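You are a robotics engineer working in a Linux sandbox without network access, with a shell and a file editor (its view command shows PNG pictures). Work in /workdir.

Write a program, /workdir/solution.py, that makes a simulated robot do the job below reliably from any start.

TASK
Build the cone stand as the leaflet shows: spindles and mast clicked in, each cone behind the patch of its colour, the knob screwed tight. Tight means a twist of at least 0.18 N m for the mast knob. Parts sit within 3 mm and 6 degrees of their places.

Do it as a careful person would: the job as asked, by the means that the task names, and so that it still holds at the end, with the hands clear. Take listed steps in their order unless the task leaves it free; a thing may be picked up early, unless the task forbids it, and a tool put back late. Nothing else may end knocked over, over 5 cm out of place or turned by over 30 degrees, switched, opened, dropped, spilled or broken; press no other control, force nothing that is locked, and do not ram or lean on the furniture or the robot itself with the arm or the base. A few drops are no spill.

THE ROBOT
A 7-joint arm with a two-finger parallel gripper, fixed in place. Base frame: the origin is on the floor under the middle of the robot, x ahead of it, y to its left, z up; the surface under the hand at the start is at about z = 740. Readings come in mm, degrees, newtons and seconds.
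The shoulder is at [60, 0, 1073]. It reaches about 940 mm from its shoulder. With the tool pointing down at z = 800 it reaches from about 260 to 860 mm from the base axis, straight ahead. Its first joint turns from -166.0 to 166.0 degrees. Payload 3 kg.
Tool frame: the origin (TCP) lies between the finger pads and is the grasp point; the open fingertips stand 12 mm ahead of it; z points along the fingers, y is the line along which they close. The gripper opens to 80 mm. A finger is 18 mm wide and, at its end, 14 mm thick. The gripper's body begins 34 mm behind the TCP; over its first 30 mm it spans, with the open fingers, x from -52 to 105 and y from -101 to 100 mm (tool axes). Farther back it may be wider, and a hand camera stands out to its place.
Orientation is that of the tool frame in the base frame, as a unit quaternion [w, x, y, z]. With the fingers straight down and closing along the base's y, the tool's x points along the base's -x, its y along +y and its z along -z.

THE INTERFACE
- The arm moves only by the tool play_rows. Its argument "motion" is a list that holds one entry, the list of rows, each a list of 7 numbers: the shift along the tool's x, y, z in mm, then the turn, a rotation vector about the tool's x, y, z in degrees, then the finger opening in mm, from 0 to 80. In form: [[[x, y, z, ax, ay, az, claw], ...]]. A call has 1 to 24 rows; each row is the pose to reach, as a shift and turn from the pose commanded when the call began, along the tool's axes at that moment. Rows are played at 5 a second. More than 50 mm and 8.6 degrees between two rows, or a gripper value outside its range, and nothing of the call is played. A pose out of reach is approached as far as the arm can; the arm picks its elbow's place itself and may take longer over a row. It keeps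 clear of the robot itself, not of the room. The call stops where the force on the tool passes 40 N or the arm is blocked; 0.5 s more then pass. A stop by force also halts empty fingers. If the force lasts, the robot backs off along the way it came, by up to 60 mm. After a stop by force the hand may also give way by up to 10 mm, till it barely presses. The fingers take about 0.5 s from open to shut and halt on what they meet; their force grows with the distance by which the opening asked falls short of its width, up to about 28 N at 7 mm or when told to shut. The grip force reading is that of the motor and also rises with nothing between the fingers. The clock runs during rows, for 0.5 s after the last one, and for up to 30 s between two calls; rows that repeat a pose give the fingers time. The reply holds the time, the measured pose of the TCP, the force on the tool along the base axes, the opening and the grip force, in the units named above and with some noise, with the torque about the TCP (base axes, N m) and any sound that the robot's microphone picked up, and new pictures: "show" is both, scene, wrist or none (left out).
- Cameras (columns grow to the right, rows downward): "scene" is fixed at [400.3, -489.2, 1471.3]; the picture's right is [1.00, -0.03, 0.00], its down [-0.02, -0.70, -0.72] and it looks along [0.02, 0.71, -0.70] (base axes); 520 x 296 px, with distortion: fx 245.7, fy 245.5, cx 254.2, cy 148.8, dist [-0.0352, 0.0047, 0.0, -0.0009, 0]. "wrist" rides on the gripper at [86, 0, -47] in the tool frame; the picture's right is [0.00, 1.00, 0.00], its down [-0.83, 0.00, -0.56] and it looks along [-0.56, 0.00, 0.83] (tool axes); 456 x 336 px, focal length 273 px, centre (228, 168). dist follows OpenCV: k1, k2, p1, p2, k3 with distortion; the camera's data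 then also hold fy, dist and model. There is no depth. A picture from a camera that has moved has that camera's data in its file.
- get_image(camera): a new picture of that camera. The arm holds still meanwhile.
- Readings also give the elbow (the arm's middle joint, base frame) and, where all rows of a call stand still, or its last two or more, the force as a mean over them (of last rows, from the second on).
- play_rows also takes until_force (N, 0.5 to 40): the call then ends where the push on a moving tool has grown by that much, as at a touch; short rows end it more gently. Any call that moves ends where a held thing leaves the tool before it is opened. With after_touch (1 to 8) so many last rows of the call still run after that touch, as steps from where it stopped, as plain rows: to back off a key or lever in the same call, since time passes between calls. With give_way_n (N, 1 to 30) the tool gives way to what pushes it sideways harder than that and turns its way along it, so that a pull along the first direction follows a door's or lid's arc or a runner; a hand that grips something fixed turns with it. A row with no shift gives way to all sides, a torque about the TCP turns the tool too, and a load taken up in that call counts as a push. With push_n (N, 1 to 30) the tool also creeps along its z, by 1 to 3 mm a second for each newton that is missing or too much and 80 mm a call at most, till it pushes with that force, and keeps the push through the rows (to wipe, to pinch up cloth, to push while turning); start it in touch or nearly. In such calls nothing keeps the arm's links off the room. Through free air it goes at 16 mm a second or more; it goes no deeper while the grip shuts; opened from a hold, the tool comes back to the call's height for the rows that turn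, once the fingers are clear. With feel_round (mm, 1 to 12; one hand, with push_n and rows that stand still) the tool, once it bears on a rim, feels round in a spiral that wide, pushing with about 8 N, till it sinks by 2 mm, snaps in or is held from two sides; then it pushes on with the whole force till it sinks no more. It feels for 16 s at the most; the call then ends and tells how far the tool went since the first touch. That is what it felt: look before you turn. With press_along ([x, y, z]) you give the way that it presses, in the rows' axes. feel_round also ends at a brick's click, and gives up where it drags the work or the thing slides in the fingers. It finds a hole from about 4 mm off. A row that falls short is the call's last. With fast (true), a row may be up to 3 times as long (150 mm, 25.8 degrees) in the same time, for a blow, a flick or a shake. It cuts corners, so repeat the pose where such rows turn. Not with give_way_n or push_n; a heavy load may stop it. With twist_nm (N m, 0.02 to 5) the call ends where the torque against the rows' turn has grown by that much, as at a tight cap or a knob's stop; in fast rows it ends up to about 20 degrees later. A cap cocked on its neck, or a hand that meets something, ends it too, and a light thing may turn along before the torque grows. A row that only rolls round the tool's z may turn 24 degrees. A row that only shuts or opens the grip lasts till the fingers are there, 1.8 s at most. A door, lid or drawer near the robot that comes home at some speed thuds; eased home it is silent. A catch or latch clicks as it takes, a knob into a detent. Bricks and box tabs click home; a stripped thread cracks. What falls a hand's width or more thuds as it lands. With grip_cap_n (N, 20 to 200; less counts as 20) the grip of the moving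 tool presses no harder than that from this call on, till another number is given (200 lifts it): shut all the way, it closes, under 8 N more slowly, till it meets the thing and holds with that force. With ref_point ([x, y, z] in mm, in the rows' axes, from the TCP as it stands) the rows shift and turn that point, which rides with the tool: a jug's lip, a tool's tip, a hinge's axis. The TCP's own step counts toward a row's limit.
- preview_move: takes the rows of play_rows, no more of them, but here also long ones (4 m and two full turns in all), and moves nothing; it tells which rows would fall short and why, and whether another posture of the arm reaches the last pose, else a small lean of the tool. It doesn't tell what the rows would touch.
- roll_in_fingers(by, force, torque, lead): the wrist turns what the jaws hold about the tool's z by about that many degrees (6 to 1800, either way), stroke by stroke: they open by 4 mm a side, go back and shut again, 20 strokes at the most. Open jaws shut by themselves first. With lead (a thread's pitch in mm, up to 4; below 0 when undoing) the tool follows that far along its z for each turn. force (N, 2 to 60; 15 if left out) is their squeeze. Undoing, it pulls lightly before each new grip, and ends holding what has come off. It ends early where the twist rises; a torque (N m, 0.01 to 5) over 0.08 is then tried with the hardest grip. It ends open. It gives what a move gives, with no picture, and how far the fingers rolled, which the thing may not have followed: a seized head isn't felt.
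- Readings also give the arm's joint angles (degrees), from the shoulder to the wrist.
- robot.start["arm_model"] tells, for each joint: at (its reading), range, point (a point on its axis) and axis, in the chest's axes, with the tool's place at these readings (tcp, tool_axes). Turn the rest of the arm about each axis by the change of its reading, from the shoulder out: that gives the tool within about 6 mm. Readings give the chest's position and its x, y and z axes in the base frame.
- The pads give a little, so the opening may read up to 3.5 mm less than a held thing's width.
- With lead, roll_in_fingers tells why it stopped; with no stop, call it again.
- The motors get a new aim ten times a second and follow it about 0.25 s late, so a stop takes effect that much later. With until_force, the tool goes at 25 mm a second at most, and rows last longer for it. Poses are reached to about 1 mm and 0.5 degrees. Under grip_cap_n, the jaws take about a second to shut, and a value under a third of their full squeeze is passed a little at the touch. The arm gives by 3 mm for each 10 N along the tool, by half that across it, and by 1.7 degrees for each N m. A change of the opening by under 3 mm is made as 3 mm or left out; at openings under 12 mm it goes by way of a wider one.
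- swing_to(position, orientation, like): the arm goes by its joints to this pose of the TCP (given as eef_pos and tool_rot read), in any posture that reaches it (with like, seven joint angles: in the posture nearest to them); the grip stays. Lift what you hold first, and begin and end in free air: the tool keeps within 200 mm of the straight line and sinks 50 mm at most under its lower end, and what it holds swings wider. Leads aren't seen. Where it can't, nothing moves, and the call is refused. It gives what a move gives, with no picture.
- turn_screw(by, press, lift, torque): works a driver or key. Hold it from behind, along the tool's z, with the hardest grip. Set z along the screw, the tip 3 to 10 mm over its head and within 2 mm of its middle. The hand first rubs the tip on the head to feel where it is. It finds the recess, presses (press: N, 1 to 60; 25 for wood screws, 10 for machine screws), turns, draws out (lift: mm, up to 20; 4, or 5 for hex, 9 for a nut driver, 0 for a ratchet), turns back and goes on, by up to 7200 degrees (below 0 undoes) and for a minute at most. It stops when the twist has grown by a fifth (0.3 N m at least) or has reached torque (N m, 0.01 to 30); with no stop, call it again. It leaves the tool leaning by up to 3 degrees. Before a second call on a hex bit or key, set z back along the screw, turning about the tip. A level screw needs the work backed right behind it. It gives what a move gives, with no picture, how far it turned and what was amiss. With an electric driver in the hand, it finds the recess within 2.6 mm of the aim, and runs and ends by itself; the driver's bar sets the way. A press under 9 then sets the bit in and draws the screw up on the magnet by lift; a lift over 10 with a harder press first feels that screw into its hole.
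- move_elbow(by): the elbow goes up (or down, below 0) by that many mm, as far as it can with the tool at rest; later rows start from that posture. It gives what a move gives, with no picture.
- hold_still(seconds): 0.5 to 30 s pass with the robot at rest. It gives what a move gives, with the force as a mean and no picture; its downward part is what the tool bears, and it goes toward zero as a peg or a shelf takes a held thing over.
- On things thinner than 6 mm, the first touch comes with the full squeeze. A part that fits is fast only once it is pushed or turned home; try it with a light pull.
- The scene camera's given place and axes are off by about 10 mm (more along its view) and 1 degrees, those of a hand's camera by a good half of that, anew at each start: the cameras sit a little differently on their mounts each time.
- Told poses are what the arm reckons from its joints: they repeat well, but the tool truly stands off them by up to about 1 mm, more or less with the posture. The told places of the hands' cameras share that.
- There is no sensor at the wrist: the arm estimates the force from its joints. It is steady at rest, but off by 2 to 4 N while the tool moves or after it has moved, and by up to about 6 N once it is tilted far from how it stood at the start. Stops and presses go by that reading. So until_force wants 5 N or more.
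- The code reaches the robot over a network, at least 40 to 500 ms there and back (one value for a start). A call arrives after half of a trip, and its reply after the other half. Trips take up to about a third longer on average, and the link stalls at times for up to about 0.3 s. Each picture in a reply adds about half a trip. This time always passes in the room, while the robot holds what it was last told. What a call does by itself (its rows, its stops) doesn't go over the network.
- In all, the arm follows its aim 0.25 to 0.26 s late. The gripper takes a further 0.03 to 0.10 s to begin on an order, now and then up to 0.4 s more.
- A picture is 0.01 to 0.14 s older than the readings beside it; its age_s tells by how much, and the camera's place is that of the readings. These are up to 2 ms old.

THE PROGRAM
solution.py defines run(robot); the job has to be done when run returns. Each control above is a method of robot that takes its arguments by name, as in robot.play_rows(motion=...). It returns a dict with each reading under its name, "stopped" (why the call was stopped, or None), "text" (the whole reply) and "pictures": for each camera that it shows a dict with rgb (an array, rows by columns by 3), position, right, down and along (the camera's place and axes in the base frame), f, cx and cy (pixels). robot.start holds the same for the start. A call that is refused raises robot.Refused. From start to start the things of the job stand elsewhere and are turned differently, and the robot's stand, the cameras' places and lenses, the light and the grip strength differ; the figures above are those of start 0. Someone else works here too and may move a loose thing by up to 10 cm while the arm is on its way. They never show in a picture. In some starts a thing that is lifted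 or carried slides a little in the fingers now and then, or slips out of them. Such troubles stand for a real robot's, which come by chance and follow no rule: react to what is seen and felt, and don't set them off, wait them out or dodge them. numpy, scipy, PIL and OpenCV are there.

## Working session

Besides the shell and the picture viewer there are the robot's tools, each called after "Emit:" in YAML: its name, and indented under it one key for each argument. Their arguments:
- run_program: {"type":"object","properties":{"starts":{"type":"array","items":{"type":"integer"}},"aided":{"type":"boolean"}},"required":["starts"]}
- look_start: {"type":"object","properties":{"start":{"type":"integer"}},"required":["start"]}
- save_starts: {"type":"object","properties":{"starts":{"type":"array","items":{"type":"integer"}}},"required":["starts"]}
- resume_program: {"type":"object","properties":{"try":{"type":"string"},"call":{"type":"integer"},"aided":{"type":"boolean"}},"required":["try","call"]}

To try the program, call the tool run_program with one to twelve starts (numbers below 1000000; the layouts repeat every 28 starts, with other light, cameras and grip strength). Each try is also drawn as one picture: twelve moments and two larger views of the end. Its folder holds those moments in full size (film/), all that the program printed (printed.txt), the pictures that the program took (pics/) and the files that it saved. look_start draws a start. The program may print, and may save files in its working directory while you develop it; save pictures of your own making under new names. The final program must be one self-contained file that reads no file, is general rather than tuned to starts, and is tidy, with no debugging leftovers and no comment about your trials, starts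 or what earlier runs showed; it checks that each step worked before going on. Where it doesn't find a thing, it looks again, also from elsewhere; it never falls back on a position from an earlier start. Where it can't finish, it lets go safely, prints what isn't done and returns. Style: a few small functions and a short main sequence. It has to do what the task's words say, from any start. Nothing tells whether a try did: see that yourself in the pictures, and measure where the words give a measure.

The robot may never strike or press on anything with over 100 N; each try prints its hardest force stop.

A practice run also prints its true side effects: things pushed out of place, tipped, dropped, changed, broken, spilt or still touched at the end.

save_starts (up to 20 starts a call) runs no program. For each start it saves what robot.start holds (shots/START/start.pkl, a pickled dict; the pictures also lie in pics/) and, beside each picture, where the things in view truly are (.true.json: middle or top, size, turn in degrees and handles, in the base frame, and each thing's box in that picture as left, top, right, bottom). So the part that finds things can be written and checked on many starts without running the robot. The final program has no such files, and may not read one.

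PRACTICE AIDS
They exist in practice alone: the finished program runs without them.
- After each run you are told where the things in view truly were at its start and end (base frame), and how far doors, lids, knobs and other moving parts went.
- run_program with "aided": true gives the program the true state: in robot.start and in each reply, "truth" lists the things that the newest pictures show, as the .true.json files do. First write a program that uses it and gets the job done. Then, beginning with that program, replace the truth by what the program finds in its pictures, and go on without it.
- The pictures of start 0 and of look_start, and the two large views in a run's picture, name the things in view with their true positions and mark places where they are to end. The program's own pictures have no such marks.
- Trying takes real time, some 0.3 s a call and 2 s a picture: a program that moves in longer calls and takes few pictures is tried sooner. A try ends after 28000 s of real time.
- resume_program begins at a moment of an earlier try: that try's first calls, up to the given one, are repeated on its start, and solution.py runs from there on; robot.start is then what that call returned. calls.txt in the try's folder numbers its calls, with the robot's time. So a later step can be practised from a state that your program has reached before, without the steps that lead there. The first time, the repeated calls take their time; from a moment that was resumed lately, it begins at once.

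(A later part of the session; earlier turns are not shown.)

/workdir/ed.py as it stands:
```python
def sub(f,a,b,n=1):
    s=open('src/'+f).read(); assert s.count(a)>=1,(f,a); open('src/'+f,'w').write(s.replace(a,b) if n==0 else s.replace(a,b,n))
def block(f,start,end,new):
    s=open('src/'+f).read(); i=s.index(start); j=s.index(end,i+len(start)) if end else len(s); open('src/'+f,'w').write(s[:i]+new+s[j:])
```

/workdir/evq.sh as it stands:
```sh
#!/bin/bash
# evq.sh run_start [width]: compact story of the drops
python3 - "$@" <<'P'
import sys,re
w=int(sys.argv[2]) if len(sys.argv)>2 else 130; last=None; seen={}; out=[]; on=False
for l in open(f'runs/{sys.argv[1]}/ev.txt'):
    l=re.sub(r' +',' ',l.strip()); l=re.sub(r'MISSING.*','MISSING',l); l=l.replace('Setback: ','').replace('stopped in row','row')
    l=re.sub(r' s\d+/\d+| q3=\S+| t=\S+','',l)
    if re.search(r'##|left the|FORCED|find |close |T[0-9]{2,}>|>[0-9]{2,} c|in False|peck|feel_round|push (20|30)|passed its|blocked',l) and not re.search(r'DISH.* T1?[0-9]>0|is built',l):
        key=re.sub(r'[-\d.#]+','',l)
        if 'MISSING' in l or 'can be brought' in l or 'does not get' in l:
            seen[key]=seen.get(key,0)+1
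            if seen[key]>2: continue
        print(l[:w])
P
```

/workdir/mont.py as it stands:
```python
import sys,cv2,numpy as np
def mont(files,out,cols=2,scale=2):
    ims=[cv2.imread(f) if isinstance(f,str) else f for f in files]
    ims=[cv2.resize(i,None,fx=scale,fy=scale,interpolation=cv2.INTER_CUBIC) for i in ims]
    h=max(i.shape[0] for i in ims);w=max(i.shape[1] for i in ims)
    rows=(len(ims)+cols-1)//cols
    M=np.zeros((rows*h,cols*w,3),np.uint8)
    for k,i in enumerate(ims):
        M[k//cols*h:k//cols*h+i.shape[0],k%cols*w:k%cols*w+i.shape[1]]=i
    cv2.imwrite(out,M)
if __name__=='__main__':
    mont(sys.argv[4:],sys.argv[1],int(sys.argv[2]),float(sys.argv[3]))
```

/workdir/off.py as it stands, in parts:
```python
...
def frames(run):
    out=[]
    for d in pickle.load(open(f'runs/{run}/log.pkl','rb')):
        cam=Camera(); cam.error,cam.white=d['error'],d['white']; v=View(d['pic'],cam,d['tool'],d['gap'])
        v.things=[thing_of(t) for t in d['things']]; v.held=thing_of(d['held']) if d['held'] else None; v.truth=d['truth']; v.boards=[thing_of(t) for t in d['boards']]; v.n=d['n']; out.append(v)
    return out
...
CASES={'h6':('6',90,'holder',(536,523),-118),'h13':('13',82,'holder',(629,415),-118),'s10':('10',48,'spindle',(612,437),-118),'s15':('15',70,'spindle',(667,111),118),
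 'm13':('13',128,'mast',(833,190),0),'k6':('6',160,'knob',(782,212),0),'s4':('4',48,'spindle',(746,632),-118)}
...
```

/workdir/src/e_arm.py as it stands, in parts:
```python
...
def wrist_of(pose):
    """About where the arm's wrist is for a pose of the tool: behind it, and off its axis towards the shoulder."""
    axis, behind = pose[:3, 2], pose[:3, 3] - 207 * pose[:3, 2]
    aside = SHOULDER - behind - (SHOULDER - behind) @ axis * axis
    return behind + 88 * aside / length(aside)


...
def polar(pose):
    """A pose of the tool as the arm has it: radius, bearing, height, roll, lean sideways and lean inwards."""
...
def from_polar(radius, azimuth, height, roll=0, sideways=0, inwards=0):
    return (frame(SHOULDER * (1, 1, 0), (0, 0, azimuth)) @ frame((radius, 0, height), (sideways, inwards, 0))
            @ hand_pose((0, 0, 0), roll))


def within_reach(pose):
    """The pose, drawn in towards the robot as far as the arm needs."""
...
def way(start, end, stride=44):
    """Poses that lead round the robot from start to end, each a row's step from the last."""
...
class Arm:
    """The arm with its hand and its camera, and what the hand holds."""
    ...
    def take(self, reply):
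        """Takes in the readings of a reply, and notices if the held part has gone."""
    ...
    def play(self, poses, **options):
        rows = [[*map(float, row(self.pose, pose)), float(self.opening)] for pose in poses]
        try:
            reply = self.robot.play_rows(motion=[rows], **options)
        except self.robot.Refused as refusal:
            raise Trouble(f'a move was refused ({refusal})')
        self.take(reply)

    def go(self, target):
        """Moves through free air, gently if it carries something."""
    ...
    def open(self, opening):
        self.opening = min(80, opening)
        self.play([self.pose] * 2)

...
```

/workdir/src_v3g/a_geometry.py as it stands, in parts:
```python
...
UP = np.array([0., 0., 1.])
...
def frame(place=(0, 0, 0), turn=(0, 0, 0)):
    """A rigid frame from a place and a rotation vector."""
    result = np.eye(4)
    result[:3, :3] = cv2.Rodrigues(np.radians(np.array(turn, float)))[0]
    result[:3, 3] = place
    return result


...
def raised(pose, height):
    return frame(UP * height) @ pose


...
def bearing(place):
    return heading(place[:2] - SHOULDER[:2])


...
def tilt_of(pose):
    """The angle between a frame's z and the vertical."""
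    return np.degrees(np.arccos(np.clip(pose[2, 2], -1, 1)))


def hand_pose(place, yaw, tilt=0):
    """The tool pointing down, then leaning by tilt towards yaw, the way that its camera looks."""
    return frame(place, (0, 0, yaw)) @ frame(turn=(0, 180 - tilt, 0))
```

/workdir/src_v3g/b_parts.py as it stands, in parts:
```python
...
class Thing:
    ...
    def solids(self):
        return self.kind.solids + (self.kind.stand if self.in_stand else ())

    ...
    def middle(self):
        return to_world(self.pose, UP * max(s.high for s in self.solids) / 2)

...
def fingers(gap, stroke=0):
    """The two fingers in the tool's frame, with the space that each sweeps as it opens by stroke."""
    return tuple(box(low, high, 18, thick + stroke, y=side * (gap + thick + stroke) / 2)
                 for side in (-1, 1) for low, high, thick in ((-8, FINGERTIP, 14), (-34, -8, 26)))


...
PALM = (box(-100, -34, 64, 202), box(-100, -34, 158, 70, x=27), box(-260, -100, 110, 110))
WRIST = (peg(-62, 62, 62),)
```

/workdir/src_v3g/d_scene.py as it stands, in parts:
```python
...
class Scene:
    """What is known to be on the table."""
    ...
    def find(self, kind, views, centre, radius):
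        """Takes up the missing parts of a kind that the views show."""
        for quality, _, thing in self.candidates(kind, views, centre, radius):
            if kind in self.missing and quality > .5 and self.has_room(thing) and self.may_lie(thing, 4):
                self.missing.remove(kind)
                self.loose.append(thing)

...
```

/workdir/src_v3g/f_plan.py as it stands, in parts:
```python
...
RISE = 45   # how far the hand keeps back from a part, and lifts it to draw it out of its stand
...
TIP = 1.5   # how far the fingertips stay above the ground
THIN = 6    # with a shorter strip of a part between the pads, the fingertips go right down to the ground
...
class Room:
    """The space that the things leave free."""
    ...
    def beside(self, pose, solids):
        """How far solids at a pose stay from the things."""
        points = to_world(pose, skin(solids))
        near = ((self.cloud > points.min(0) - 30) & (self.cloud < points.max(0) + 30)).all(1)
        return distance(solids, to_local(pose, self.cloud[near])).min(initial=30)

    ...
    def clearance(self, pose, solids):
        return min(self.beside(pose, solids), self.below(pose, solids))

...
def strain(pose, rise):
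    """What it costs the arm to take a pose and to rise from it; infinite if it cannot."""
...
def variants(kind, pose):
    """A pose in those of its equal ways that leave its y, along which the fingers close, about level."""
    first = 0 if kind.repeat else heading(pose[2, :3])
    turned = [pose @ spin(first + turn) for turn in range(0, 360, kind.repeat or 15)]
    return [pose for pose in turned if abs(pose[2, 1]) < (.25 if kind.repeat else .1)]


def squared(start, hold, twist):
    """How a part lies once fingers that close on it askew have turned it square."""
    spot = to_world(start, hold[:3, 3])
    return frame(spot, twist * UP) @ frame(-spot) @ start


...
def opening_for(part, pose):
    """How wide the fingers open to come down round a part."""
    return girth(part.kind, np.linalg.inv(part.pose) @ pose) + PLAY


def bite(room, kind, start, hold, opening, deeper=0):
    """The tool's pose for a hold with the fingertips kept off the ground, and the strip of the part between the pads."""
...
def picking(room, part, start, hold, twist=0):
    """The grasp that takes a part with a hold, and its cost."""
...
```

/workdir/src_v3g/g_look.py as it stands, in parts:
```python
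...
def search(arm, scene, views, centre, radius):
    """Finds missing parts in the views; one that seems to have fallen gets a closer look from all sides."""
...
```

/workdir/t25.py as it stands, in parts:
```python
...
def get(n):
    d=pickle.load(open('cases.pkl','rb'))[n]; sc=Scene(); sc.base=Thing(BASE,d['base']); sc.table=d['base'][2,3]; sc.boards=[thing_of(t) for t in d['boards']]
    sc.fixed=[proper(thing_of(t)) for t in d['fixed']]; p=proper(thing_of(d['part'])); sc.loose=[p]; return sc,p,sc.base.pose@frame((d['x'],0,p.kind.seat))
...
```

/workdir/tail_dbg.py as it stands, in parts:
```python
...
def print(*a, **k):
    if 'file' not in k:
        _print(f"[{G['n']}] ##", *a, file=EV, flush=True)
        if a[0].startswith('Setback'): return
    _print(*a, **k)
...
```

```bash
cd /workdir; cat ed.py; cat tail_x.py; grep -h "left the" runs/0{17,18,19,20,25}_start*/ev.txt | wc -l; for f in runs/0{17,18,19,20,25}_start*/ev.txt; do python3 - $f <<'P'
import sys,re
L=open(sys.argv[1]).read().split('\n'); last=''
for i,l in enumerate(L):
    if re.search(r'\] [A-Z ]+ t=',l): last=l
    if 'left the' in l and not any('FORCED' in x for x in L[max(0,i-2):i+2]):
        print(sys.argv[1][5:-7], re.sub(r' +',' ',last)[:62],'|', re.sub(r' +',' ',l[l.rfind('[',0,l.find('F [')-1):l.find('F [')]))
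P
done
```

```text
def sub(f,a,b,n=1):
    s=open('src/'+f).read(); assert s.count(a)>=1,(f,a); open('src/'+f,'w').write(s.replace(a,b) if n==0 else s.replace(a,b,n))
def block(f,start,end,new):
    s=open('src/'+f).read(); i=s.index(start); j=s.index(end,i+len(start)) if end else len(s); open('src/'+f,'w').write(s[:i]+new+s[j:])


def run(robot):
    scene = Scene(); arm = Arm(robot, scene.camera); np.set_printoptions(precision=0, suppress=True); arm.opening = arm.gap
    def say(w): print(w, polar(arm.pose), np.array(arm.reply['joint angles']), str(arm.stopped)[:90])
    say('start')
    arm.play(way(arm.pose, raised(arm.pose, 200), 26)); say('up'); print(arm.reply['text'][:400])
    arm.take(robot.move_elbow(by=-150)); say('elbow down')
    arm.play(way(arm.pose, raised(arm.pose, 200), 26)); say('up')
    arm.unwind(); say('unwind')
31
017_start2 [264] HOLDER t=552.9 at[421.9 481.8 766. ] T0>0 c1.5 lean0/0 r | [512.5, 453.4, 879.9] 
017_start2 [328] HOLDER t=685.8 at[329.1 474.2 766.2] T0>0 c1.5 lean0/0 r | [328.5, 473.3, 865.5] 
017_start2 [395] CONE t=824.6 at[806.8 -31.9 798.7] T0>0 c2.7 lean15/15 r | [808.0, -25.5, 955.5] 
017_start7 [80] SPINDLE t=169.4 at[600.2 552.2 788.5] T0>0 c5.5 lean30/30 | [670.7, 512.3, 861.5] 
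017_start9 [429] GUIDE BAR t=862.1 at[840.6 -31. 754.9] T0>0 c3.0 lean0/0 | [781.4, 142.1, 973.7] 
018_start0 [399] CONE t=927.6 at[728.3 2.6 799.4] T0>0 c0.0 lean0/0 r668/ | [728.4, 3.2, 869.3] 
018_start0 [622] GUIDE BAR t=1437.6 at[772.2 116.3 755.5] T0>0 c1.2 lean0 | [772.5, 116.3, 888.3] 
018_start11 [735] MAST t=1698.1 at[457. 483. 764.5] T90>0 c12.3 lean10/80  | [409.7, 521.6, 1036.4] 
018_start11 [823] GUIDE BAR t=1913.2 at[807.5 10.4 754.9] T0>0 c1.1 lean0/ | [807.6, 10.7, 881.3] 
019_start17 [111] SPINDLE t=214.5 at[468.3 608.7 788.6] T0>0 c0.0 lean0/0  | [706.4, 277.1, 921.3] 
019_start7 [180] DISH t=386.7 at[304.9 540.3 752.5] T17>0 c13.4 lean8/25  | [351.9, 546.0, 806.6] 
020_start2 [118] SPINDLE t=248.0 at[427. 567.4 788.9] T0>0 c0.0 lean0/0 r | [528.8, 515.0, 862.5] 
020_start2 [512] SPINDLE t=1160.1 at[551.2 562.8 744.6] T90>0 c12.4 lean5 | [740.9, 223.4, 1080.2] 
020_start27 [253] SPINDLE t=644.8 at[521.3 490. 788.4] T0>0 c0.0 lean0/0 r | [570.8, 388.9, 862.4] 
020_start27 [1084] CONE t=3082.6 at[737.7 -52.8 770.5] T95>0 c12.0 lean5/9 | [718.8, -77.0, 813.1] 
020_start27 [1936] KNOB t=4857.7 at[ 758.6 -121. 764.1] T89>15 c13.9 lean2 | [760.0, -103.5, 810.7] 
020_start9 [864] CONE t=2316.1 at[692.5 54.1 799. ] T0>0 c0.1 lean0/0 r63 | [660.5, 257.8, 942.6] 
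025_start61 [57] SPINDLE t=123.3 at[593.7 400.4 787.9] T0>0 c9.3 lean10/10 | [593.4, 400.4, 851.0] 
025_start61 [92] SPINDLE t=242.8 at[593.5 401.2 787.7] T0>0 c9.3 lean10/10 | [642.7, 371.4, 861.0] 
025_start61 [127] SPINDLE t=333.7 at[558.2 443.9 787.9] T0>0 c10.6 lean10/ | [629.5, 401.1, 860.5] 
025_start61 [645] CONE t=1676.1 at[851.5 -81.3 797.7] T0>0 c8.6 lean10/10  | [851.0, -81.1, 855.6] 
025_start64 [414] HOLDER t=892.6 at[-103. 676.6 766.2] T0>0 c14.6 lean0/0  | [307.0, 529.3, 816.4] 
025_start64 [477] CONE t=1029.2 at[609.5 548.3 798.6] T0>0 c8.0 lean5/5 r7 | [575.5, 578.7, 873.3] 
025_start64 [761] KNOB t=1588.5 at[568.8 473.2 758.4] T0>0 c7.3 lean0/0 r6 | [507.8, 516.5, 812.6] 
025_start65 [333] SPINDLE t=801.7 at[296.7 369. 756.8] T90>0 c19.0 lean45/ | [268.7, 363.5, 794.4] 
025_start65 [623] HOLDER t=1424.2 at[554.9 429.7 753.2] T96>0 c24.2 lean26 | [633.8, 194.2, 856.3] 
025_start65 [766] CONE t=1729.1 at[756.6 -12.1 798.6] T0>0 c11.2 lean0/0 r | [764.0, 30.9, 894.3] 
025_start71 [1155] GUIDE BAR t=2821.8 at[ 902.4 -140.7 754.9] T0>0 c31.4 l | [830.3, -192.9, 891.7] 
025_start74 [106] SPINDLE t=199.2 at[457.6 529.6 787.8] T0>0 c9.3 lean0/0  | [457.3, 530.4, 857.3] 
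025_start74 [420] HOLDER t=791.4 at[294.9 449.9 765.4] T0>0 c12.4 lean0/0  | [409.6, 423.8, 818.0] 
025_start74 [643] GUIDE BAR t=1201.4 at[869.3 -50.3 753.7] T0>0 c16.0 lean | [848.1, 23.6, 808.4] 
```

```bash
cd /workdir; python3 - <<'P'
from ed import *
block('e_arm.py','    def tend_posture(self):','    def open(self','''    def is_twisted(self):
        _, _, shoulder, _, forearm, wrist, _ = self.reply['joint angles']
        return self.cramped or abs(shoulder) > 90 or abs(forearm) > 90 and wrist < 0

    def tend_posture(self):
        """Brings the elbow back up if it has swung aside, and unwinds the arm if shoulder or wrist has turned over."""
        if 30 < abs(self.reply['joint angles'][2]) < 90 and not self.is_twisted():
            self.take(self.robot.move_elbow(by=150))
        if self.is_twisted():
            self.unwind()

    def unwind(self):
        """Swings the arm back into its usual posture, high above the table."""
        self.play(way(self.pose, within_reach(raised(self.pose, max(0, 1100 - self.pose[2, 3]))), 26)[:24])
        azimuth, self.cramped = float(bearing(self.pose[:3, 3])), False
        for radius, height in ((600, 1150), (500, 1250), (700, 1200)) if self.pose[2, 3] > 920 else ():
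            pose = from_polar(radius, azimuth, height, 45)
            turn = np.roll(Rotation.from_matrix(pose[:3, :3]).as_quat(), 1)
            with suppress(self.robot.Refused):
                return self.take(self.robot.swing_to(position=pose[:3, 3].tolist(), orientation=turn.tolist(),
                                                     like=[azimuth, 10, 0, 100, 0, 70, -45]))

''')
P
cat > tail_x.py <<'P'


def run(robot):
    scene = Scene(); arm = Arm(robot, scene.camera); np.set_printoptions(precision=0, suppress=True); arm.opening = arm.gap
    def say(w): print(w, polar(arm.pose), np.array(arm.reply['joint angles']), str(arm.stopped)[:90])
    say('start')
    arm.tend_posture(); say('tend')
    arm.go(from_polar(600, 40, 1000, 0)); say('go')
P
./build.sh tail_x.py; ./evq.sh 025_start76 150 | head -30
```

```text
1740 solution.py
[100] FORCED DROP [631.1 296.2 860.5]
[115] ## the spindle is not where it was.
[128] find spindle #35 ['[679.6 316.2 758.2] T90 true[ 0.4 0.8 -0.2] T90']
[139] close spindle #39 q0.83 [679.4 316.6 758.8] T90
[139] SPINDLE at[679.4 316.6 758.8] T90>90 c15.7 lean25/25 r695/50>414/27 d0 tw-40
[142] ## the spindle has shifted.
[155] SPINDLE at[679.2 316.6 758.6] T90>90 c17.8 lean25/25 r695/50>414/27 d0 tw-40
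[158] ## the spindle has shifted.
[172] SPINDLE at[679.2 316.5 758.7] T90>90 c17.7 lean20/20 r695/50>414/27 d0 tw-40
[180] ## the spindle is not where it was.
[193] find spindle #54 ['[679.8 320.4 758.5] T90 true[ 1.2 -0.4 -0.5] T90']
[203] close spindle #58 q0.83 [680. 319.8 759.3] T90
[203] SPINDLE at[680. 319.8 759.3] T90>90 c23.7 lean55/55 r695/113>421/124 d6 tw20
[282] SPINDLE at[308.5 361. 757.9] T90>0 c15.8 lean35/55 r422/124>475/56 d0 tw0
[313] peck (0, 1) 15.2
[319] peck (0, -1) 14.7
[325] peck (1, 0) 15.0
[331] peck (-1, 0) 14.9
[337] peck (1, 1) 14.7
[341] peck (1, -1) 14.7
[347] peck (-1, -1) 14.8
[351] peck (-1, 1) 14.8
[357] peck (0, 2) 14.8
[362] peck (0, -2) 14.6
[366] peck (2, 0) 14.6
[372] peck (-2, 0) 14.8
[372] in False [ 3.4 -0.5 14.8] [0.5, -2.8, 0.3]
[389] peck (0, 1) 13.5
[395] peck (0, -1) 13.6
[400] peck (1, 0) 13.5
```

Emit:
resume_program:
  try: "runs/025_start76"
  call: 498
  aided: true

```text
start 76: the program ran to its end; ended at 1046 s after 3 calls; force stops 0; side effects: none; picture: runs/027_start76/film.png
truly, at the start (base frame, mm): cone stand base middle [592.0, 268.0, 760.0], turned 35.0 degrees; cone dish middle [181.0, 465.0, 752.0], turned 127.0 degrees; cone holder middle [245.0, 541.0, 765.0], turned -124.0 degrees; overlock cone middle [724.0, 154.0, 798.0], turned -40.0 degrees; cone dish middle [307.0, 613.0, 752.0], turned -141.0 degrees; cone holder middle [379.0, 571.0, 765.0], turned 169.0 degrees; overlock cone middle [659.0, 78.0, 798.0], turned -40.0 degrees; cone dish middle [291.0, 485.0, 752.0], turned -118.0 degrees; cone holder middle [482.0, 474.0, 765.0], turned -129.0 degrees; overlock cone middle [792.0, 95.0, 798.0], turned -40.0 degrees; cone dish middle [363.0, 441.0, 752.0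], turned -45.0 degrees; cone holder middle [417.0, 358.0, 752.0], turned 38.0 degrees; overlock cone middle [728.0, 19.0, 798.0], turned -40.0 degrees; thread guide bar middle [814.0, 5.0, 754.0], turned 50.0 degrees; spindle middle [375.0, 636.0, 788.0], turned -45.0 degrees; spindle middle [415.0, 596.0, 788.0], turned -45.0 degrees
truly, at the end (base frame, mm): cone stand base middle [593.0, 268.0, 760.0], turned 35.0 degrees; cone dish middle [181.0, 465.0, 752.0], turned 127.0 degrees; cone holder middle [245.0, 541.0, 765.0], turned -124.0 degrees; overlock cone middle [724.0, 154.0, 798.0], turned -40.0 degrees; cone dish middle [307.0, 613.0, 752.0], turned -141.0 degrees; cone holder middle [379.0, 571.0, 765.0], turned 169.0 degrees; overlock cone middle [659.0, 78.0, 798.0], turned -40.0 degrees; cone dish middle [291.0, 485.0, 752.0], turned -118.0 degrees; cone holder middle [482.0, 474.0, 765.0], turned -129.0 degrees; overlock cone middle [792.0, 95.0, 798.0], turned -40.0 degrees; cone dish middle [363.0, 441.0, 752.0], turned -45.0 degrees; cone holder middle [417.0, 358.0, 752.0], turned 38.0 degrees; overlock cone middle [728.0, 19.0, 798.0], turned -40.0 degrees; thread guide bar middle [814.0, 5.0, 754.0], turned 50.0 degrees; spindle middle [554.0, 241.0, 794.0], turned -99.0 degrees; spindle middle [633.0, 295.0, 794.0], turned -66.0 degrees
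start [420.  27. 967.  38.  13. -17.] [ -54.   21.   84.  128.  165.  -33. -208.] None
tend [ 600.   27. 1150.   45.    0.   -0.] [ 22.   7.   5.  98.  -1.  75. -45.] None
go [ 600.   40. 1000.   -0.    0.    0.] [ 36.  13.   4. 112.  -1.  55.   1.] None
```

```bash
cd /workdir; for s in 68 62; do echo == $s; ./evq.sh 025_start$s 150 | grep -v peck | awk '/GAVE UP/{print; exit} {print}' | head -44; done
```

```text
== 68
[92] FORCED DROP [538.2 348.8 860.3]
[93] ## the spindle is not where it was.
[105] find spindle #28 ['[531. 344.4 751.6] T78 ']
[115] close spindle #32 q0.94 [531. 344.4 751.4] T80
[163] PUSH ASIDE ## [557.4 350.2 762.1] [524. 344. 762.1] [608.3 35.2 762.1 -84.7 -0. -0. ]
[180] find spindle #42 ['[510. 333.1 752.1] T76 ']
[180] find holder #42 ['[475. 348.5 765.6] T0 true[ 0. 0.5 -0.6] T0']
[190] close spindle #46 q0.86 [509.8 333.7 751.7] T77
[190] PUSH ASIDE ## [488.7 316.8 762.1] [503.1 329.2 762.1] [533.1 36.5 762.1 64.4 0. -0. ]
[206] find spindle #50 ['[518.5 338.6 751.1] T77 ']
[218] close spindle #54 q0.93 [518.8 338.4 751.5] T77
[218] PUSH ASIDE ## [539.4 350.8 762.1] [522.8 341.6 762.1] [594. 36.2 762.1 22.6 0. -0. ]
[234] find spindle #58 ['[512.9 332. 750.6] T76 ']
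[234] find holder #58 ['[468.5 343.1 765.6] T0 true[-0.5 0.9 -0.6] T0']
[245] close spindle #62 q0.84 [512.9 332. 751.5] T77
[245] PUSH ASIDE ## [500.4 315.1 762.1] [519.4 343.3 762.1] [541.5 35.6 762.1 -69.4 -0. -0. ]
[264] find spindle #66 ['[533. 353.6 751.4] T75 ']
[274] close spindle #70 q0.95 [533.7 353.8 750.9] T77
[274] PUSH ASIDE ## [482.7 387.1 762.1] [498.6 376.7 762.1] [573.2 42.5 762.1 -15.6 -0. -0. ]
[291] find spindle #74 ['[544.9 345. 749.3] T78 ']
[303] close spindle #78 q0.96 [545.2 345. 749.1] T80
[303] PUSH ASIDE ## [497.5 378. 762.1] [513.1 367.2 762.1] [578.1 40.8 762.1 14.6 0. -0. ]
[318] find spindle #82 ['[557. 336.3 749.1] T78 ']
[329] close spindle #86 q0.95 [557.1 336.4 748. ] T82
[329] PUSH ASIDE ## [509.4 369.4 762.1] [525. 358.6 762.1] [581.8 39.4 762.1 15.9 0. -0. ]
[345] find spindle #90 ['[563.7 330.7 744.2] T90 ']
[355] close spindle #94 q0.94 [564.9 330.1 743.5] T90
[355] PUSH ASIDE ## [575.7 348.1 754.1] [565.2 332.3 754.1] [622.2 34. 754.1 112.3 0. 0. ]
[375] find spindle #98 ['[554.9 316.6 743.8] T90 ']
[385] close spindle #102 q0.86 [555.7 315.6 745.1] T90
[385] ## GAVE UP [('spindle', -118)]
== 62
[98] FORCED DROP [624.2 437.7 862.8]
[99] ## the spindle is not where it was.
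[112] find spindle #29 ['[617. 418.6 759.2] T90 true[-0. 1.4 -1.2] T90']
[123] close spindle #33 q0.88 [616.7 419.1 759.5] T90
[123] SPINDLE at[616.7 419.1 759.5] T90>0 c14.1 lean35/55 r707/69>681/41 d0 tw0
[209] ## the spindle is not where it was.
[223] find spindle #46 ['[697.1 346.3 758.7] T90 true[-1.1 0.7 -0.7] T90']
[233] close spindle #50 q0.92 [697.8 346.8 758.4] T90
[281] ## the next part is not to be had.
[293] find spindle #60 ['[696.9 346.7 759.1] T90 true[-51.9 19.3 34.9] T0']
[304] close spindle #64 q0.92 [697.5 346.9 758.3] T90
[304] ## the next part is not to be had.
[317] find spindle #68 ['[697.7 347.1 758.5] T90 true[-52.7 18.9 35.5] T0']
[327] close spindle #72 q0.93 [697.5 347. 758.8] T90
[327] ## the next part is not to be had.
[344] find spindle #76 ['[824.7 131.6 778. ] T51 ']
[354] close spindle #80 q0.00 [815.5 141.4 781.6] T27
[354] find spindle #80 ['[697.6 346.7 758.4] T90 true[-1.6 0.3 -0.4] T90']
[365] close spindle #84 q0.93 [697.6 346.9 758.5] T90
[365] ## the next part is not to be had.
[377] find spindle #88 ['[823.7 132.5 778.8] T50 ']
[387] close spindle #92 q0.00 [816.3 143.7 778.1] T36
[387] find spindle #92 ['[492.1 645.4 789.6] T0 ']
[390] ## the spindle is not where it was.
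[402] find spindle #97 [] MISSING
[440] find spindle #109 [] MISSING
[473] ## the next part is not to be had.
[560] ## the next part is not to be had.
[560] ## GAVE UP [('spindle', -118)]
```

```bash
cd /workdir; cat shw.py off.py t26.py t63.py
```

```text
from off import *
# shw.py cols scale run:idx ...
ims=[];C={}
for a in sys.argv[3:]:
    r,k=a.split(':'); r=r if '_' in r else '018_start'+r
    if r not in C: C={r:raw(r)}
    im=C[r][int(k)]['pic']['rgb'][:,:,::-1].copy(); cv2.putText(im,a[-7:],(4,16),0,.6,(0,0,255),2); ims.append(im)
mont(ims,'v/a.png',int(sys.argv[1]),float(sys.argv[2]))
import pickle,glob,sys,time
exec(''.join(open(f).read() for f in sorted(glob.glob('src/[a-z]_*.py'))))
from mont import mont
np.set_printoptions(precision=2,suppress=True,linewidth=200)
def tool_of(l):
    T=frame(l['eef_pos']); T[:3,:3]=Rotation.from_quat(np.roll(l['tool_rot'],-1)).as_matrix(); return T
def load(f):
    L=pickle.load(open(f,'rb')); cam=Camera(); T={}
    for n,r,l in L:
        for t in r.get('truth',[]): T[(t['name'],tuple(t['centre']))]=t
    return cam,{n:View(r['pictures']['wrist'],cam,tool_of(l),l['finger_gap']) for n,r,l in L},list(T.values())
def draw(v,things,others=(),sc=2):
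    im=cv2.resize(v.rgb[:,:,::-1],None,fx=sc,fy=sc,interpolation=cv2.INTER_CUBIC)
    for c in cv2.findContours(v.free(),cv2.RETR_LIST,cv2.CHAIN_APPROX_SIMPLE)[0]: cv2.polylines(im,[(c*sc).astype(np.int32)],True,(255,255,0))
    for t in things:
        P=outline(t,v,[o for o in others if o is not t])[0]
        for u in v.project(to_world(t.pose,P)): cv2.circle(im,tuple(int(round(a)) for a in (u+.5)*sc-.5),1,(0,255,0),-1)
    return im
def crop(v,t,others=(),size=400,both=True):
    u=v.project(t.points()); c=(u.min(0)+u.max(0))/2; h=max((u.max(0)-u.min(0)).max()/2*1.25,12); sc=size/2/h
    M=np.array([[sc,0,size/2-c[0]*sc],[0,sc,size/2-c[1]*sc]]); im=cv2.warpAffine(v.rgb[:,:,::-1],M,(size,size),flags=cv2.INTER_CUBIC)
    P,Tn=outline(t,v,[o for o in others if o is not t])
    if len(P):
        P=to_world(t.pose,P); e,n,ok=nearest_edges(v,P,Tn@t.pose[:3,:3].T,2)
        for u,k,o in zip(v.project(P),e,ok): cv2.circle(im,tuple(int(round(a)) for a in M@[*u,1]),1,(0,255,0) if o and length(u-k)<1 else (0,0,255),-1)
    return im
NM={'dish':'cone dish','holder':'cone holder','cone':'overlock cone','spindle':'spindle','mast':'square mast','guide bar':'thread guide bar','knob':'mast knob'}
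KINDS={k.name:k for k in (SPINDLE,DISH,HOLDER,CONE,MAST,BAR,KNOB)}
def scene_of(s,cam=None):
    d=pickle.load(open(f'scenes/{s}.pkl','rb')); sc=Scene()
    if cam: sc.camera=cam
    sc.camera.error,sc.camera.white=d['error'],d['white']; sc.base=Thing(BASE,d['base']); sc.table=d['base'][2,3]
    sc.boards=[Thing(Kind('board','board',(Solid(*a),)),p) for a,p in d['boards']]; sc.fixed=[Thing(LEAFLET,p) for p in d['fixed']]
    sc.cones={x:replace(CONE,colour=c) for x,c in d['cones'].items()}
    sc.loose=[Thing(KINDS[n] if n!='cone' else [k for k in sc.cones.values() if k.colour==c][0],p,i) for n,c,p,i in d['loose']]
    return sc
def thing_of(d):
    n,c,sol,p,i=d; c='steel' if c=='thin' else c; k=KINDS.get(n) or {'base':BASE,'leaflet':LEAFLET}.get(n) or Kind(n,c,())
    return Thing(replace(k,colour=c,solids=tuple(Solid(*s) for s in sol)),p,i)
def frames(run):
    out=[]
    for d in pickle.load(open(f'runs/{run}/log.pkl','rb')):
        cam=Camera(); cam.error,cam.white=d['error'],d['white']; v=View(d['pic'],cam,d['tool'],d['gap'])
        v.things=[thing_of(t) for t in d['things']]; v.held=thing_of(d['held']) if d['held'] else None; v.truth=d['truth']; v.boards=[thing_of(t) for t in d['boards']]; v.n=d['n']; out.append(v)
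    return out
def truth_near(v,t,r=60):
    T=[x for x in v.truth or [] if x['name']==dict(NM,base='cone stand base').get(t.kind.name)]
    x=min(T,key=lambda x:length(x['centre']-t.middle),default=None)
    return x if x and length(x['centre']-t.middle)<r else None
def raw(run): return pickle.load(open(f'runs/{run}/log.pkl','rb'))
def scene_at(v):
    sc=Scene(); sc.camera=v.camera; sc.base=v.things[0]; sc.table=sc.base.pose[2,3]; sc.boards=v.boards; sc.fixed=v.things[1:]; return sc
def same_cam(V):
    for v in V: v.camera=V[-1].camera
    return V
def triang(V,U):
    A=np.zeros((3,3));b=np.zeros(3)
    for v,u in zip(V,U):
        d=v.pose[:3,:3]@np.r_[(np.array(u)-v.centre)/v.f,1]; d/=length(d); M=np.eye(3)-np.outer(d,d); A+=M; b+=M@v.pose[:3,3]
    return np.linalg.solve(A,b)
def scene_at(v):
    sc=Scene(); sc.camera=v.camera; sc.base=Thing(BASE,v.things[0].pose); sc.table=sc.base.pose[2,3]; sc.boards=v.boards; sc.fixed=v.things[1:]; return sc
def proper(t):
    k=KINDS.get(t.kind.name)
    if k is CONE: t.kind=replace(CONE,colour=t.kind.colour)
    elif k and len(t.kind.solids)==len(k.solids) and abs(t.kind.solids[0].high-k.solids[0].high)<1: t.kind=k
    elif k: t.kind=replace(k,solids=k.stand)
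    if t.kind.name=='leaflet': t.kind=LEAFLET
    return t
def case(run,k,name,near):
    v=frames(run if '_' in run else '018_start'+run)[k]; sc=scene_at(v); T=[proper(t) for t in v.things[1:]]
    part=min((t for t in T if t.kind.name==name),key=lambda t:length(t.middle[:2]-near)); sc.fixed=[t for t in T if t is not part]; sc.loose=[part]
    return sc,part
CASES={'h6':('6',90,'holder',(536,523),-118),'h13':('13',82,'holder',(629,415),-118),'s10':('10',48,'spindle',(612,437),-118),'s15':('15',70,'spindle',(667,111),118),
 'm13':('13',128,'mast',(833,190),0),'k6':('6',160,'knob',(782,212),0),'s4':('4',48,'spindle',(746,632),-118)}

CASES.update({'m6':('020_start6',116,'mast',(780,382),0),'c9':('020_start9',227,'cone',(730,185),-48),'c15':('020_start15',208,'cone',(693,56),-48),'c12':('020_start12',261,'cone',(718,23),-48)})
CASES['m6']=('020_start6',115,'mast',(780,382),0)
CASES.update({'m31':('022_start31',134,'mast',(909,299),0),'m52':('022_start52',243,'mast',(869,328),0),'m39':('022_start39',197,'mast',(751,315),0),'s38':('022_start38',107,'spindle',(492,547),-118),'c51':('022_start51',199,'cone',(856,143),48)})
from t25 import *
ims=[]
for n in sys.argv[1:] or CASES:
    sc,p,seat=get(n); o=[]
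    im=np.full((300,300,3),255,np.uint8); c=p.middle.copy()
    def pts(P,col):
        for q in P: cv2.circle(im,(int(150-(q[1]-c[1])*.6),int(150-(q[0]-c[0])*.6)),0,col,-1)
    for t in sc.things(p)+sc.boards: P=t.points(); pts(P[P[:,2]<770],(200,200,200)); pts(P[P[:,2]>=770],(90,90,90))
    for it in range(3):
        t0=time.time(); pts(p.points(),[(0,0,255),(0,160,0),(255,0,0)][it])
        g=plan(sc,p,seat)
        if g.cost==np.inf: g=plan_detour(sc,p,seat)
        if g.cost==np.inf: g=plan_rescue(sc,p,seat)
        if g.cost<np.inf:
            P=squared(g.start,g.hold,g.twist)@g.hold; pts(to_world(P,skin(fingers(opening_for(p,P))+PALM[:1])[::3]),(255,160,0)); o.append(f'plan {g.cost:.0f} z{g.hold[2,3]:.0f} tw{g.twist} lean{180-tilt_of(P):.0f} op{opening_for(p,P):.0f} T{tilt_of(g.end):.0f} ({time.time()-t0:.0f}s)'); break
        t0=time.time(); e=plan_push(sc,p)
        if not e: o.append('NO PUSH'); break
        d=(e[1]-e[0])[:3,3]; o.append(f'push {d[:2].round()} lean{180-tilt_of(e[0]):.0f} roll{polar(e[0])[3]:.0f} ({time.time()-t0:.0f}s)'); pts(to_world(e[0],skin(fingers(0)[::2])),(255,0,255))
        p.pose=frame(d*(1-4/length(d)))@p.pose; P=p.points(); p.pose=raised(p.pose,-(P[:,2]-sc.ground(P)).min())
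    print(n,o,flush=True); cv2.putText(im,n,(4,16),0,.6,(0,0,0),2); ims.append(im)
mont(ims,'v/a.png',4,1)
from t25 import *
for n in sys.argv[1:]:
    sc,p,seat=get(n); room=Room(sc,p); kind=p.kind
    print(n,p.pose.round(2),len(variants(kind,p.pose)))
    g=any_taking(room,p); print(g.cost,g.twist)
    for twist in (0,20,-20,40,-40):
      for st in variants(kind,p.pose):
        for tilt in range(-180,180,10):
          for z in (8,12,30):
            hold=hand_pose((0,0,z),0,tilt); sq=squared(st,hold,twist); pose=sq@hold
            if tilt_of(pose)>115 and strain(pose,RISE)<np.inf:
                op=opening_for(p,pose); pp,strip=bite(room,kind,sq,hold,op)
                print(twist,z,round(180-tilt_of(pose)),polar(pp).round(),round(stretch(pp)),'op',round(op),'strip',strip,[round(room.hand_clearance(pp@frame(-b*UP),op),1) for b in (0,22,45)],round(picking(room,p,st,hold,twist).cost,1))
```

```bash
cd /workdir; cat t25.py; python3 shw.py 3 1 025_start68:32 025_start68:46 025_start68:102 025_start62:48 025_start62:49 025_start62:50; ./evq.sh 025_start62 150 | sed -n 5,20p | cut -c1-100; sed -n '/^\[123\] SPINDLE/,/^\[223\]/p' runs/025_start62/ev.txt | cut -c1-150 | sed 's/  */ /g' | head -40
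```

```text
from off import *
import pickle,os
if not os.path.exists('cases.pkl'):
    D={}
    for n,c in CASES.items():
        sc,p=case(*c[:4]); pk=lambda t:(t.kind.name,t.kind.colour,[tuple(s) for s in t.kind.solids],t.pose,t.in_stand)
        D[n]=dict(base=sc.base.pose,boards=[pk(t) for t in sc.boards],fixed=[pk(t) for t in sc.fixed],part=pk(p),x=c[4])
    pickle.dump(D,open('cases.pkl','wb'))
def get(n):
    d=pickle.load(open('cases.pkl','rb'))[n]; sc=Scene(); sc.base=Thing(BASE,d['base']); sc.table=d['base'][2,3]; sc.boards=[thing_of(t) for t in d['boards']]
    sc.fixed=[proper(thing_of(t)) for t in d['fixed']]; p=proper(thing_of(d['part'])); sc.loose=[p]; return sc,p,sc.base.pose@frame((d['x'],0,p.kind.seat))
if __name__=='__main__':
  for n in sys.argv[1:] or CASES:
    sc,p,seat=get(n); kind=p.kind; room=Room(sc,p); print('==',n,p.middle,f'T{tilt_of(p.pose):.0f} r{radius_of(p.middle):.0f}',sorted([(round(float(t.distance(p.points()).min())),t.kind.name) for t in sc.things(p)+sc.boards])[:4])
    best=[]
    for z in np.linspace(8,kind.grip,5):
      for st in variants(kind,p.pose):
        for tilt in range(-180,180,5):
            hold=hand_pose((0,0,z),0,tilt); pose=st@hold
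            if 180-tilt_of(pose)>65: continue
            pose,strip=bite(room,kind,st,hold); g=kind.width+PLAY
            c=[room.clearance(pose,PALM)-2,room.clearance(frame(wrist_of(pose)),WRIST)-2,room.beside(pose,fingers(g)),strip-2,(REACH-stretch(raised(pose,RISE)))/3]
            best.append((min(c),z,180-tilt_of(pose),np.round(c,1),picking(room,p,st,hold),polar(pose)[3]))
    for b in sorted(best,key=lambda b:-b[0])[:2]: print(f'   z{b[1]:.0f} lean{b[2]:.0f} palm/wrist/fing/strip/reach',b[3],f'cost {b[4]:.1f} roll {b[5]:.0f}')
[123] SPINDLE at[616.7 419.1 759.5] T90>0 c14.1 lean35/55 r707/69>681/41 d0 tw0
[156] peck (0, 1) 14.6
[162] peck (0, -1) 14.5
[168] peck (1, 0) 14.4
[174] peck (-1, 0) 14.1
[180] peck (1, 1) 14.0
[186] peck (1, -1) 14.0
[190] peck (-1, -1) 13.8
[194] peck (-1, 1) -0.6
[209] ## the spindle is not where it was.
[223] find spindle #46 ['[697.1 346.3 758.7] T90 true[-1.1 0.7 -0.7] T90']
[233] close spindle #50 q0.92 [697.8 346.8 758.4] T90
[281] ## the next part is not to be had.
[293] find spindle #60 ['[696.9 346.7 759.1] T90 true[-51.9 19.3 34.9] T0']
[304] close spindle #64 q0.92 [697.5 346.9 758.3] T90
[304] ## the next part is not to be had.
[123] SPINDLE t=273.0 at[616.7 419.1 759.5] T90>0 c14.1 lean35/55 r707/69>681/41 s682/513 d0 tw0 q3=18.1
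[126] confirm spindle #34 q0.90 [-0.3 -0.3 -0.4] true[ 0.5 1.2 -1.1] T90
[135] hand #35 q0.76/0.76 n1 [0. 0. 0. 0. 0. 0.] gap 6.5 true[ 0.4 0.5 -1.5] T90
[135] gap 6.5
[144] hand #36 q0.68/0.86 n24 [ 0.8 -0. -0.2 0.1 -5.4 -0.2] gap 6.5 
[144] confirm base #36 q0.80 [-0.8 0.1 0.5] [0. 0. 0.1] true[-0.1 0.6 -0.9] T0
[145] elbow [-28.3, 63.0, 63.3, 116.7, 25.6, -3.9, -97.4] [9.2, 36.4, 20.8, 108.5, 95.5, 27.5, -136.8]
[147] hand #37 q0.84/0.84 n1 [ 0. 0. 0. -0. 0. 0.] gap 6.5 true[ 0.4 -0.1 0.3] T174
[147] confirm base #37 q0.83 [-0.2 -0.2 -0.1] [ 0. 0. -0.1] true[ 0.1 0.8 -0.8] T0
[150] stopped in row 9: touch; the commanded pose now lies on the [639.7, 357.7, 838.5] F [-1.7, -3.1, 4.1] gap 6.5
[152] push 16 {} [ 0.8 1.4 -0.5] F after [0.1, -1.8, 7.9] clicked False
[156] stopped in row 8: touch; the commanded pose now lies on the [639.0, 356.7, 838.2] F [-1.6, -2.0, 4.1] gap 6.5
[156] peck (0, 1) 14.6
[162] stopped in row 8: touch; the commanded pose now lies on the [640.6, 359.3, 838.1] F [-1.6, -2.9, 3.9] gap 6.5
[162] peck (0, -1) 14.5
[168] stopped in row 9: touch; the commanded pose now lies on the [638.3, 359.4, 838.0] F [-1.5, -1.9, 4.2] gap 6.5
[168] peck (1, 0) 14.4
[174] stopped in row 9: touch; the commanded pose now lies on the [641.0, 358.2, 837.7] F [-2.4, -2.6, 2.8] gap 6.5
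[174] peck (-1, 0) 14.1
[180] stopped in row 8: touch; the commanded pose now lies on the [637.6, 357.6, 837.6] F [-2.6, -3.0, 5.1] gap 6.5
[180] peck (1, 1) 14.0
[186] stopped in row 8: touch; the commanded pose now lies on the [640.1, 360.0, 837.6] F [-0.7, -2.9, 3.0] gap 6.5
[186] peck (1, -1) 14.0
[190] stopped in row 9: touch; the commanded pose now lies on the [642.2, 358.3, 837.4] F [-2.3, -2.6, 3.3] gap 6.5
[190] peck (-1, -1) 13.8
[194] peck (-1, 1) -0.6
[194] in True [-0.4 -2.4 -0.6] [-2.2, -2.9, 2.9]
[196] push 16 {} [ 1. 0.6 -3.6] F after [-1.1, -1.8, 6.8] clicked False
[199] shows_seated spindle #38 q0.10 [ 0. -0. -0.2] [-0.5 -0.8 0. ] true[ 51.6 -18.4 -36.8] T90
[209] shows_seated spindle #42 q0.31 [-0.5 0.5 -0.8] [ 0.1 -1.3 0. ] true[ 52.1 -18.9 -36.2] T90
[209] ## Setback: the spindle is not where it was.
[223] confirm base #46 q0.89 [ 0.9 0.3 -0.3] [0. 0. 0.1] true[-0.7 0.5 -0.6] T0
```

View /workdir/v/a.png

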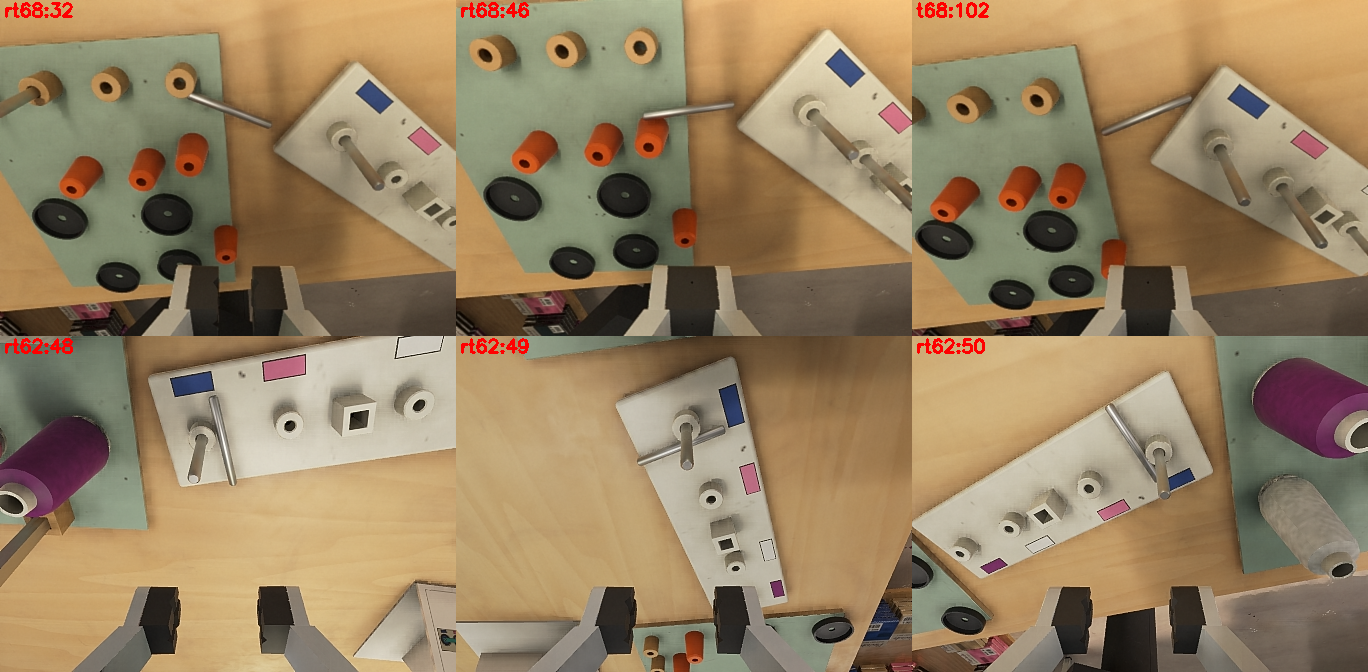

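```bash
cd /workdir; cat >> off.py <<'P'
CASES.update({'s68':('025_start68',33,'spindle',(531,344),-118),'s68b':('025_start68',47,'spindle',(510,333),-118),'s68c':('025_start68',102,'spindle',(555,316),-118),'s62':('025_start62',50,'spindle',(697,346),-118)})
P
python3 - <<'P'
from off import *
for r,ks in (('025_start68',(32,33,46,47,102)),('025_start62',(50,51))):
    F=frames(r)
    for k in ks: print(r,k,F[k].n,[(t.middle.round(),round(tilt_of(t.pose))) for t in F[k].things if t.kind.name=='spindle' and len(t.kind.solids)==1 and t.kind.solids[0].high>50])
P
```

```text
025_start68 32 115 [(array([425., 524., 788.]), 0), (array([461., 480., 788.]), 0), (array([531., 344., 752.]), 78), (array([572., 257., 794.]), 0)]
025_start68 33 118 [(array([425., 524., 788.]), 0), (array([461., 480., 788.]), 0), (array([531., 344., 751.]), 80), (array([572., 257., 794.]), 0)]
025_start68 46 190 [(array([510., 333., 752.]), 76), (array([572., 257., 794.]), 0), (array([572., 187., 794.]), 0), (array([573.,  91., 794.]), 0)]
025_start68 47 200 [(array([572., 257., 794.]), 0), (array([572., 187., 794.]), 0), (array([573.,  91., 794.]), 0)]
025_start68 102 385 [(array([555., 317., 744.]), 90), (array([572., 257., 795.]), 0), (array([572., 187., 795.]), 0), (array([573.,  91., 795.]), 0)]
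025_start62 50 233 [(array([458., 700., 789.]), 0), (array([419., 740., 789.]), 0), (array([697., 346., 759.]), 90), (array([704., 328., 795.]), 0)]
025_start62 51 236 [(array([458., 700., 789.]), 0), (array([419., 740., 789.]), 0), (array([698., 347., 758.]), 90), (array([704., 328., 795.]), 0)]
```

```bash
cd /workdir; sed -i "s/'s68b':('025_start68',47/'s68b':('025_start68',46/" off.py; rm cases.pkl; cat > t68.py <<'P'
from t25 import *
# why no grasp: best per grip spot
for n in sys.argv[1:]:
    sc,p,seat=get(n); room=Room(sc,p); kind=p.kind
    print(n,p.middle,'axis',p.pose[:3,2],'variants',len(variants(kind,p.pose)),'foot',p.pose[:3,3])
    for z in np.linspace(8,kind.grip,5):
      R=[]
      for twist in (0,20,-20,40,-40,55,-55):
       for st in variants(kind,p.pose):
        for tilt in range(-180,180,5):
            hold=hand_pose((0,0,z),0,tilt); sq=squared(st,hold,twist); pose=sq@hold
            if tilt_of(pose)>115 and strain(pose,RISE)<np.inf:
                op=opening_for(p,pose); pp,strip=bite(room,kind,sq,hold,op)
                if strip<THIN: _,strip=bite(room,kind,sq,hold,op,TIP)
                c=[min(room.clearance(pp@frame(-b*UP),PALM)-2 for b in (0,22,45)),room.clearance(frame(wrist_of(pp)),WRIST)-2,min(room.beside(pp@frame(-b*UP),fingers(op)) for b in (0,22,45)),strip-2]
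                R.append((min(c),twist,round(180-tilt_of(pose)),round(polar(pp)[3]),np.round(c,1),round(picking(room,p,st,hold,twist).cost,1)))
      for r in sorted(R,key=lambda r:-r[0])[:2]: print('  z',z,'tw/lean/roll',r[1:4],'palm/wrist/fing/strip',r[4],r[5])
P
OMP_NUM_THREADS=1 python3 t68.py s68 s68b s68c s62
```

```text
s68 [531.02 344.35 751.44] axis [-0.18  0.97  0.17] variants 2 foot [538.19 305.6  744.6 ]
  z 8.0 tw/lean/roll (-20, 5, 47) palm/wrist/fing/strip [ 3.  28.  12.5 15.2] 6.2
  z 8.0 tw/lean/roll (-20, 0, 47) palm/wrist/fing/strip [ 3.  28.  11.  14.8] 5.9
  z 23.0 tw/lean/roll (40, 5, -74) palm/wrist/fing/strip [ 7.8 28.  23.6 15. ] 7.2
  z 23.0 tw/lean/roll (20, 10, -94) palm/wrist/fing/strip [ 7.2 28.  24.3 15. ] 6.0
  z 38.0 tw/lean/roll (40, 5, -76) palm/wrist/fing/strip [14.1 28.  11.7 11.2] 5.5
  z 38.0 tw/lean/roll (40, 10, -76) palm/wrist/fing/strip [13.2 28.  10.6 15. ] 6.2
  z 53.0 tw/lean/roll (-55, 10, 188) palm/wrist/fing/strip [ 8.3 28.   7.2  9.8] 9.5
  z 53.0 tw/lean/roll (-55, 10, 8) palm/wrist/fing/strip [ 8.3 28.   7.2  9.8] 8.4
  z 68.0 tw/lean/roll (-55, 0, 7) palm/wrist/fing/strip [11.2 28.   7.5 15.2] 8.1
  z 68.0 tw/lean/roll (-55, 0, 187) palm/wrist/fing/strip [11.2 28.   7.5 15.2] 9.1
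s68b [509.96 333.1  752.06] axis [-0.64  0.73  0.24] variants 2 foot [535.43 303.8  742.42]
  z 8.0 tw/lean/roll (-40, 6, 58) palm/wrist/fing/strip [-0.4 28.  16.9  8. ] inf
  z 8.0 tw/lean/roll (-40, 1, 58) palm/wrist/fing/strip [-0.4 28.  16.8 12. ] inf
  z 23.0 tw/lean/roll (0, 9, -84) palm/wrist/fing/strip [ 8.1 28.  27.1 15. ] 3.6
  z 23.0 tw/lean/roll (0, 4, -84) palm/wrist/fing/strip [ 6.5 28.  27.8 15.2] 3.5
  z 38.0 tw/lean/roll (0, 4, -85) palm/wrist/fing/strip [12.7 28.  12.8 13.2] 1.4
  z 38.0 tw/lean/roll (0, 9, -85) palm/wrist/fing/strip [15.2 28.  11.7 15. ] 2.0
  z 53.0 tw/lean/roll (55, 4, 148) palm/wrist/fing/strip [12.8 28.  10.2 15.2] 7.6
  z 53.0 tw/lean/roll (55, 4, -32) palm/wrist/fing/strip [12.8 28.  10.2 15.2] 7.3
  z 68.0 tw/lean/roll (55, 14, -33) palm/wrist/fing/strip [12.4 28.  11.5 15. ] 8.8
  z 68.0 tw/lean/roll (55, 9, -33) palm/wrist/fing/strip [13.6 28.  11.5 15.2] 8.3
s68c [554.86 316.62 743.78] axis [-0.83  0.56 -0.  ] variants 2 foot [588.09 294.35 743.78]
  z 8.0 tw/lean/roll (0, 50, 116) palm/wrist/fing/strip [ 0.7 28.   5.5 -2. ] inf
  z 8.0 tw/lean/roll (0, 45, 116) palm/wrist/fing/strip [-0.7 28.   5.5 -2. ] inf
  z 23.0 tw/lean/roll (0, 10, -65) palm/wrist/fing/strip [-0.9 28.  10.4 -2. ] inf
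  z 23.0 tw/lean/roll (0, 45, 115) palm/wrist/fing/strip [ 3.3 28.   7.3 -2. ] inf
  z 38.0 tw/lean/roll (0, 5, -66) palm/wrist/fing/strip [-0.7 28.  25.5 -2. ] inf
  z 38.0 tw/lean/roll (0, 0, -66) palm/wrist/fing/strip [-0.7 28.  25.7 -2. ] inf
  z 53.0 tw/lean/roll (20, 10, 132) palm/wrist/fing/strip [ 7.8 28.  13.8 10.2] 5.0
  z 53.0 tw/lean/roll (20, 5, 132) palm/wrist/fing/strip [ 7.7 28.  14.9  5.2] 6.1
  z 68.0 tw/lean/roll (-20, 10, -89) palm/wrist/fing/strip [ 8.8 28.  22.1 10.2] 6.1
  z 68.0 tw/lean/roll (-20, 5, -89) palm/wrist/fing/strip [ 7.1 28.  22.8  5.2] 7.6
s62 [697.13 346.29 758.7 ] axis [ 0.48  0.88 -0.  ] variants 2 foot [677.86 311.23 758.7 ]
  z 8.0 tw/lean/roll (-55, 45, 159) palm/wrist/fing/strip [-2.9 28.   6.6  3.8] inf
  z 8.0 tw/lean/roll (-55, 40, 159) palm/wrist/fing/strip [-3.8 28.   7.8  3.8] inf
  z 23.0 tw/lean/roll (-55, 50, 158) palm/wrist/fing/strip [-3.6 28.  10.7  3.8] inf
  z 23.0 tw/lean/roll (-55, 45, 158) palm/wrist/fing/strip [-5.  28.  12.7  3.8] inf
  z 38.0 tw/lean/roll (55, 45, 88) palm/wrist/fing/strip [-3.4 28.  14.   3.8] inf
  z 38.0 tw/lean/roll (55, 50, 88) palm/wrist/fing/strip [-5.6 28.  11.9  3.8] inf
  z 53.0 tw/lean/roll (55, 45, 87) palm/wrist/fing/strip [ 1.  28.   8.   3.8] inf
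  z 53.0 tw/lean/roll (55, 40, 87) palm/wrist/fing/strip [-1.7 28.   9.3  3.8] inf
  z 68.0 tw/lean/roll (55, 30, -93) palm/wrist/fing/strip [ 1.2 28.   3.8  4.2] inf
  z 68.0 tw/lean/roll (55, 40, 87) palm/wrist/fing/strip [-1.5 28.   2.7  3.8] inf
```

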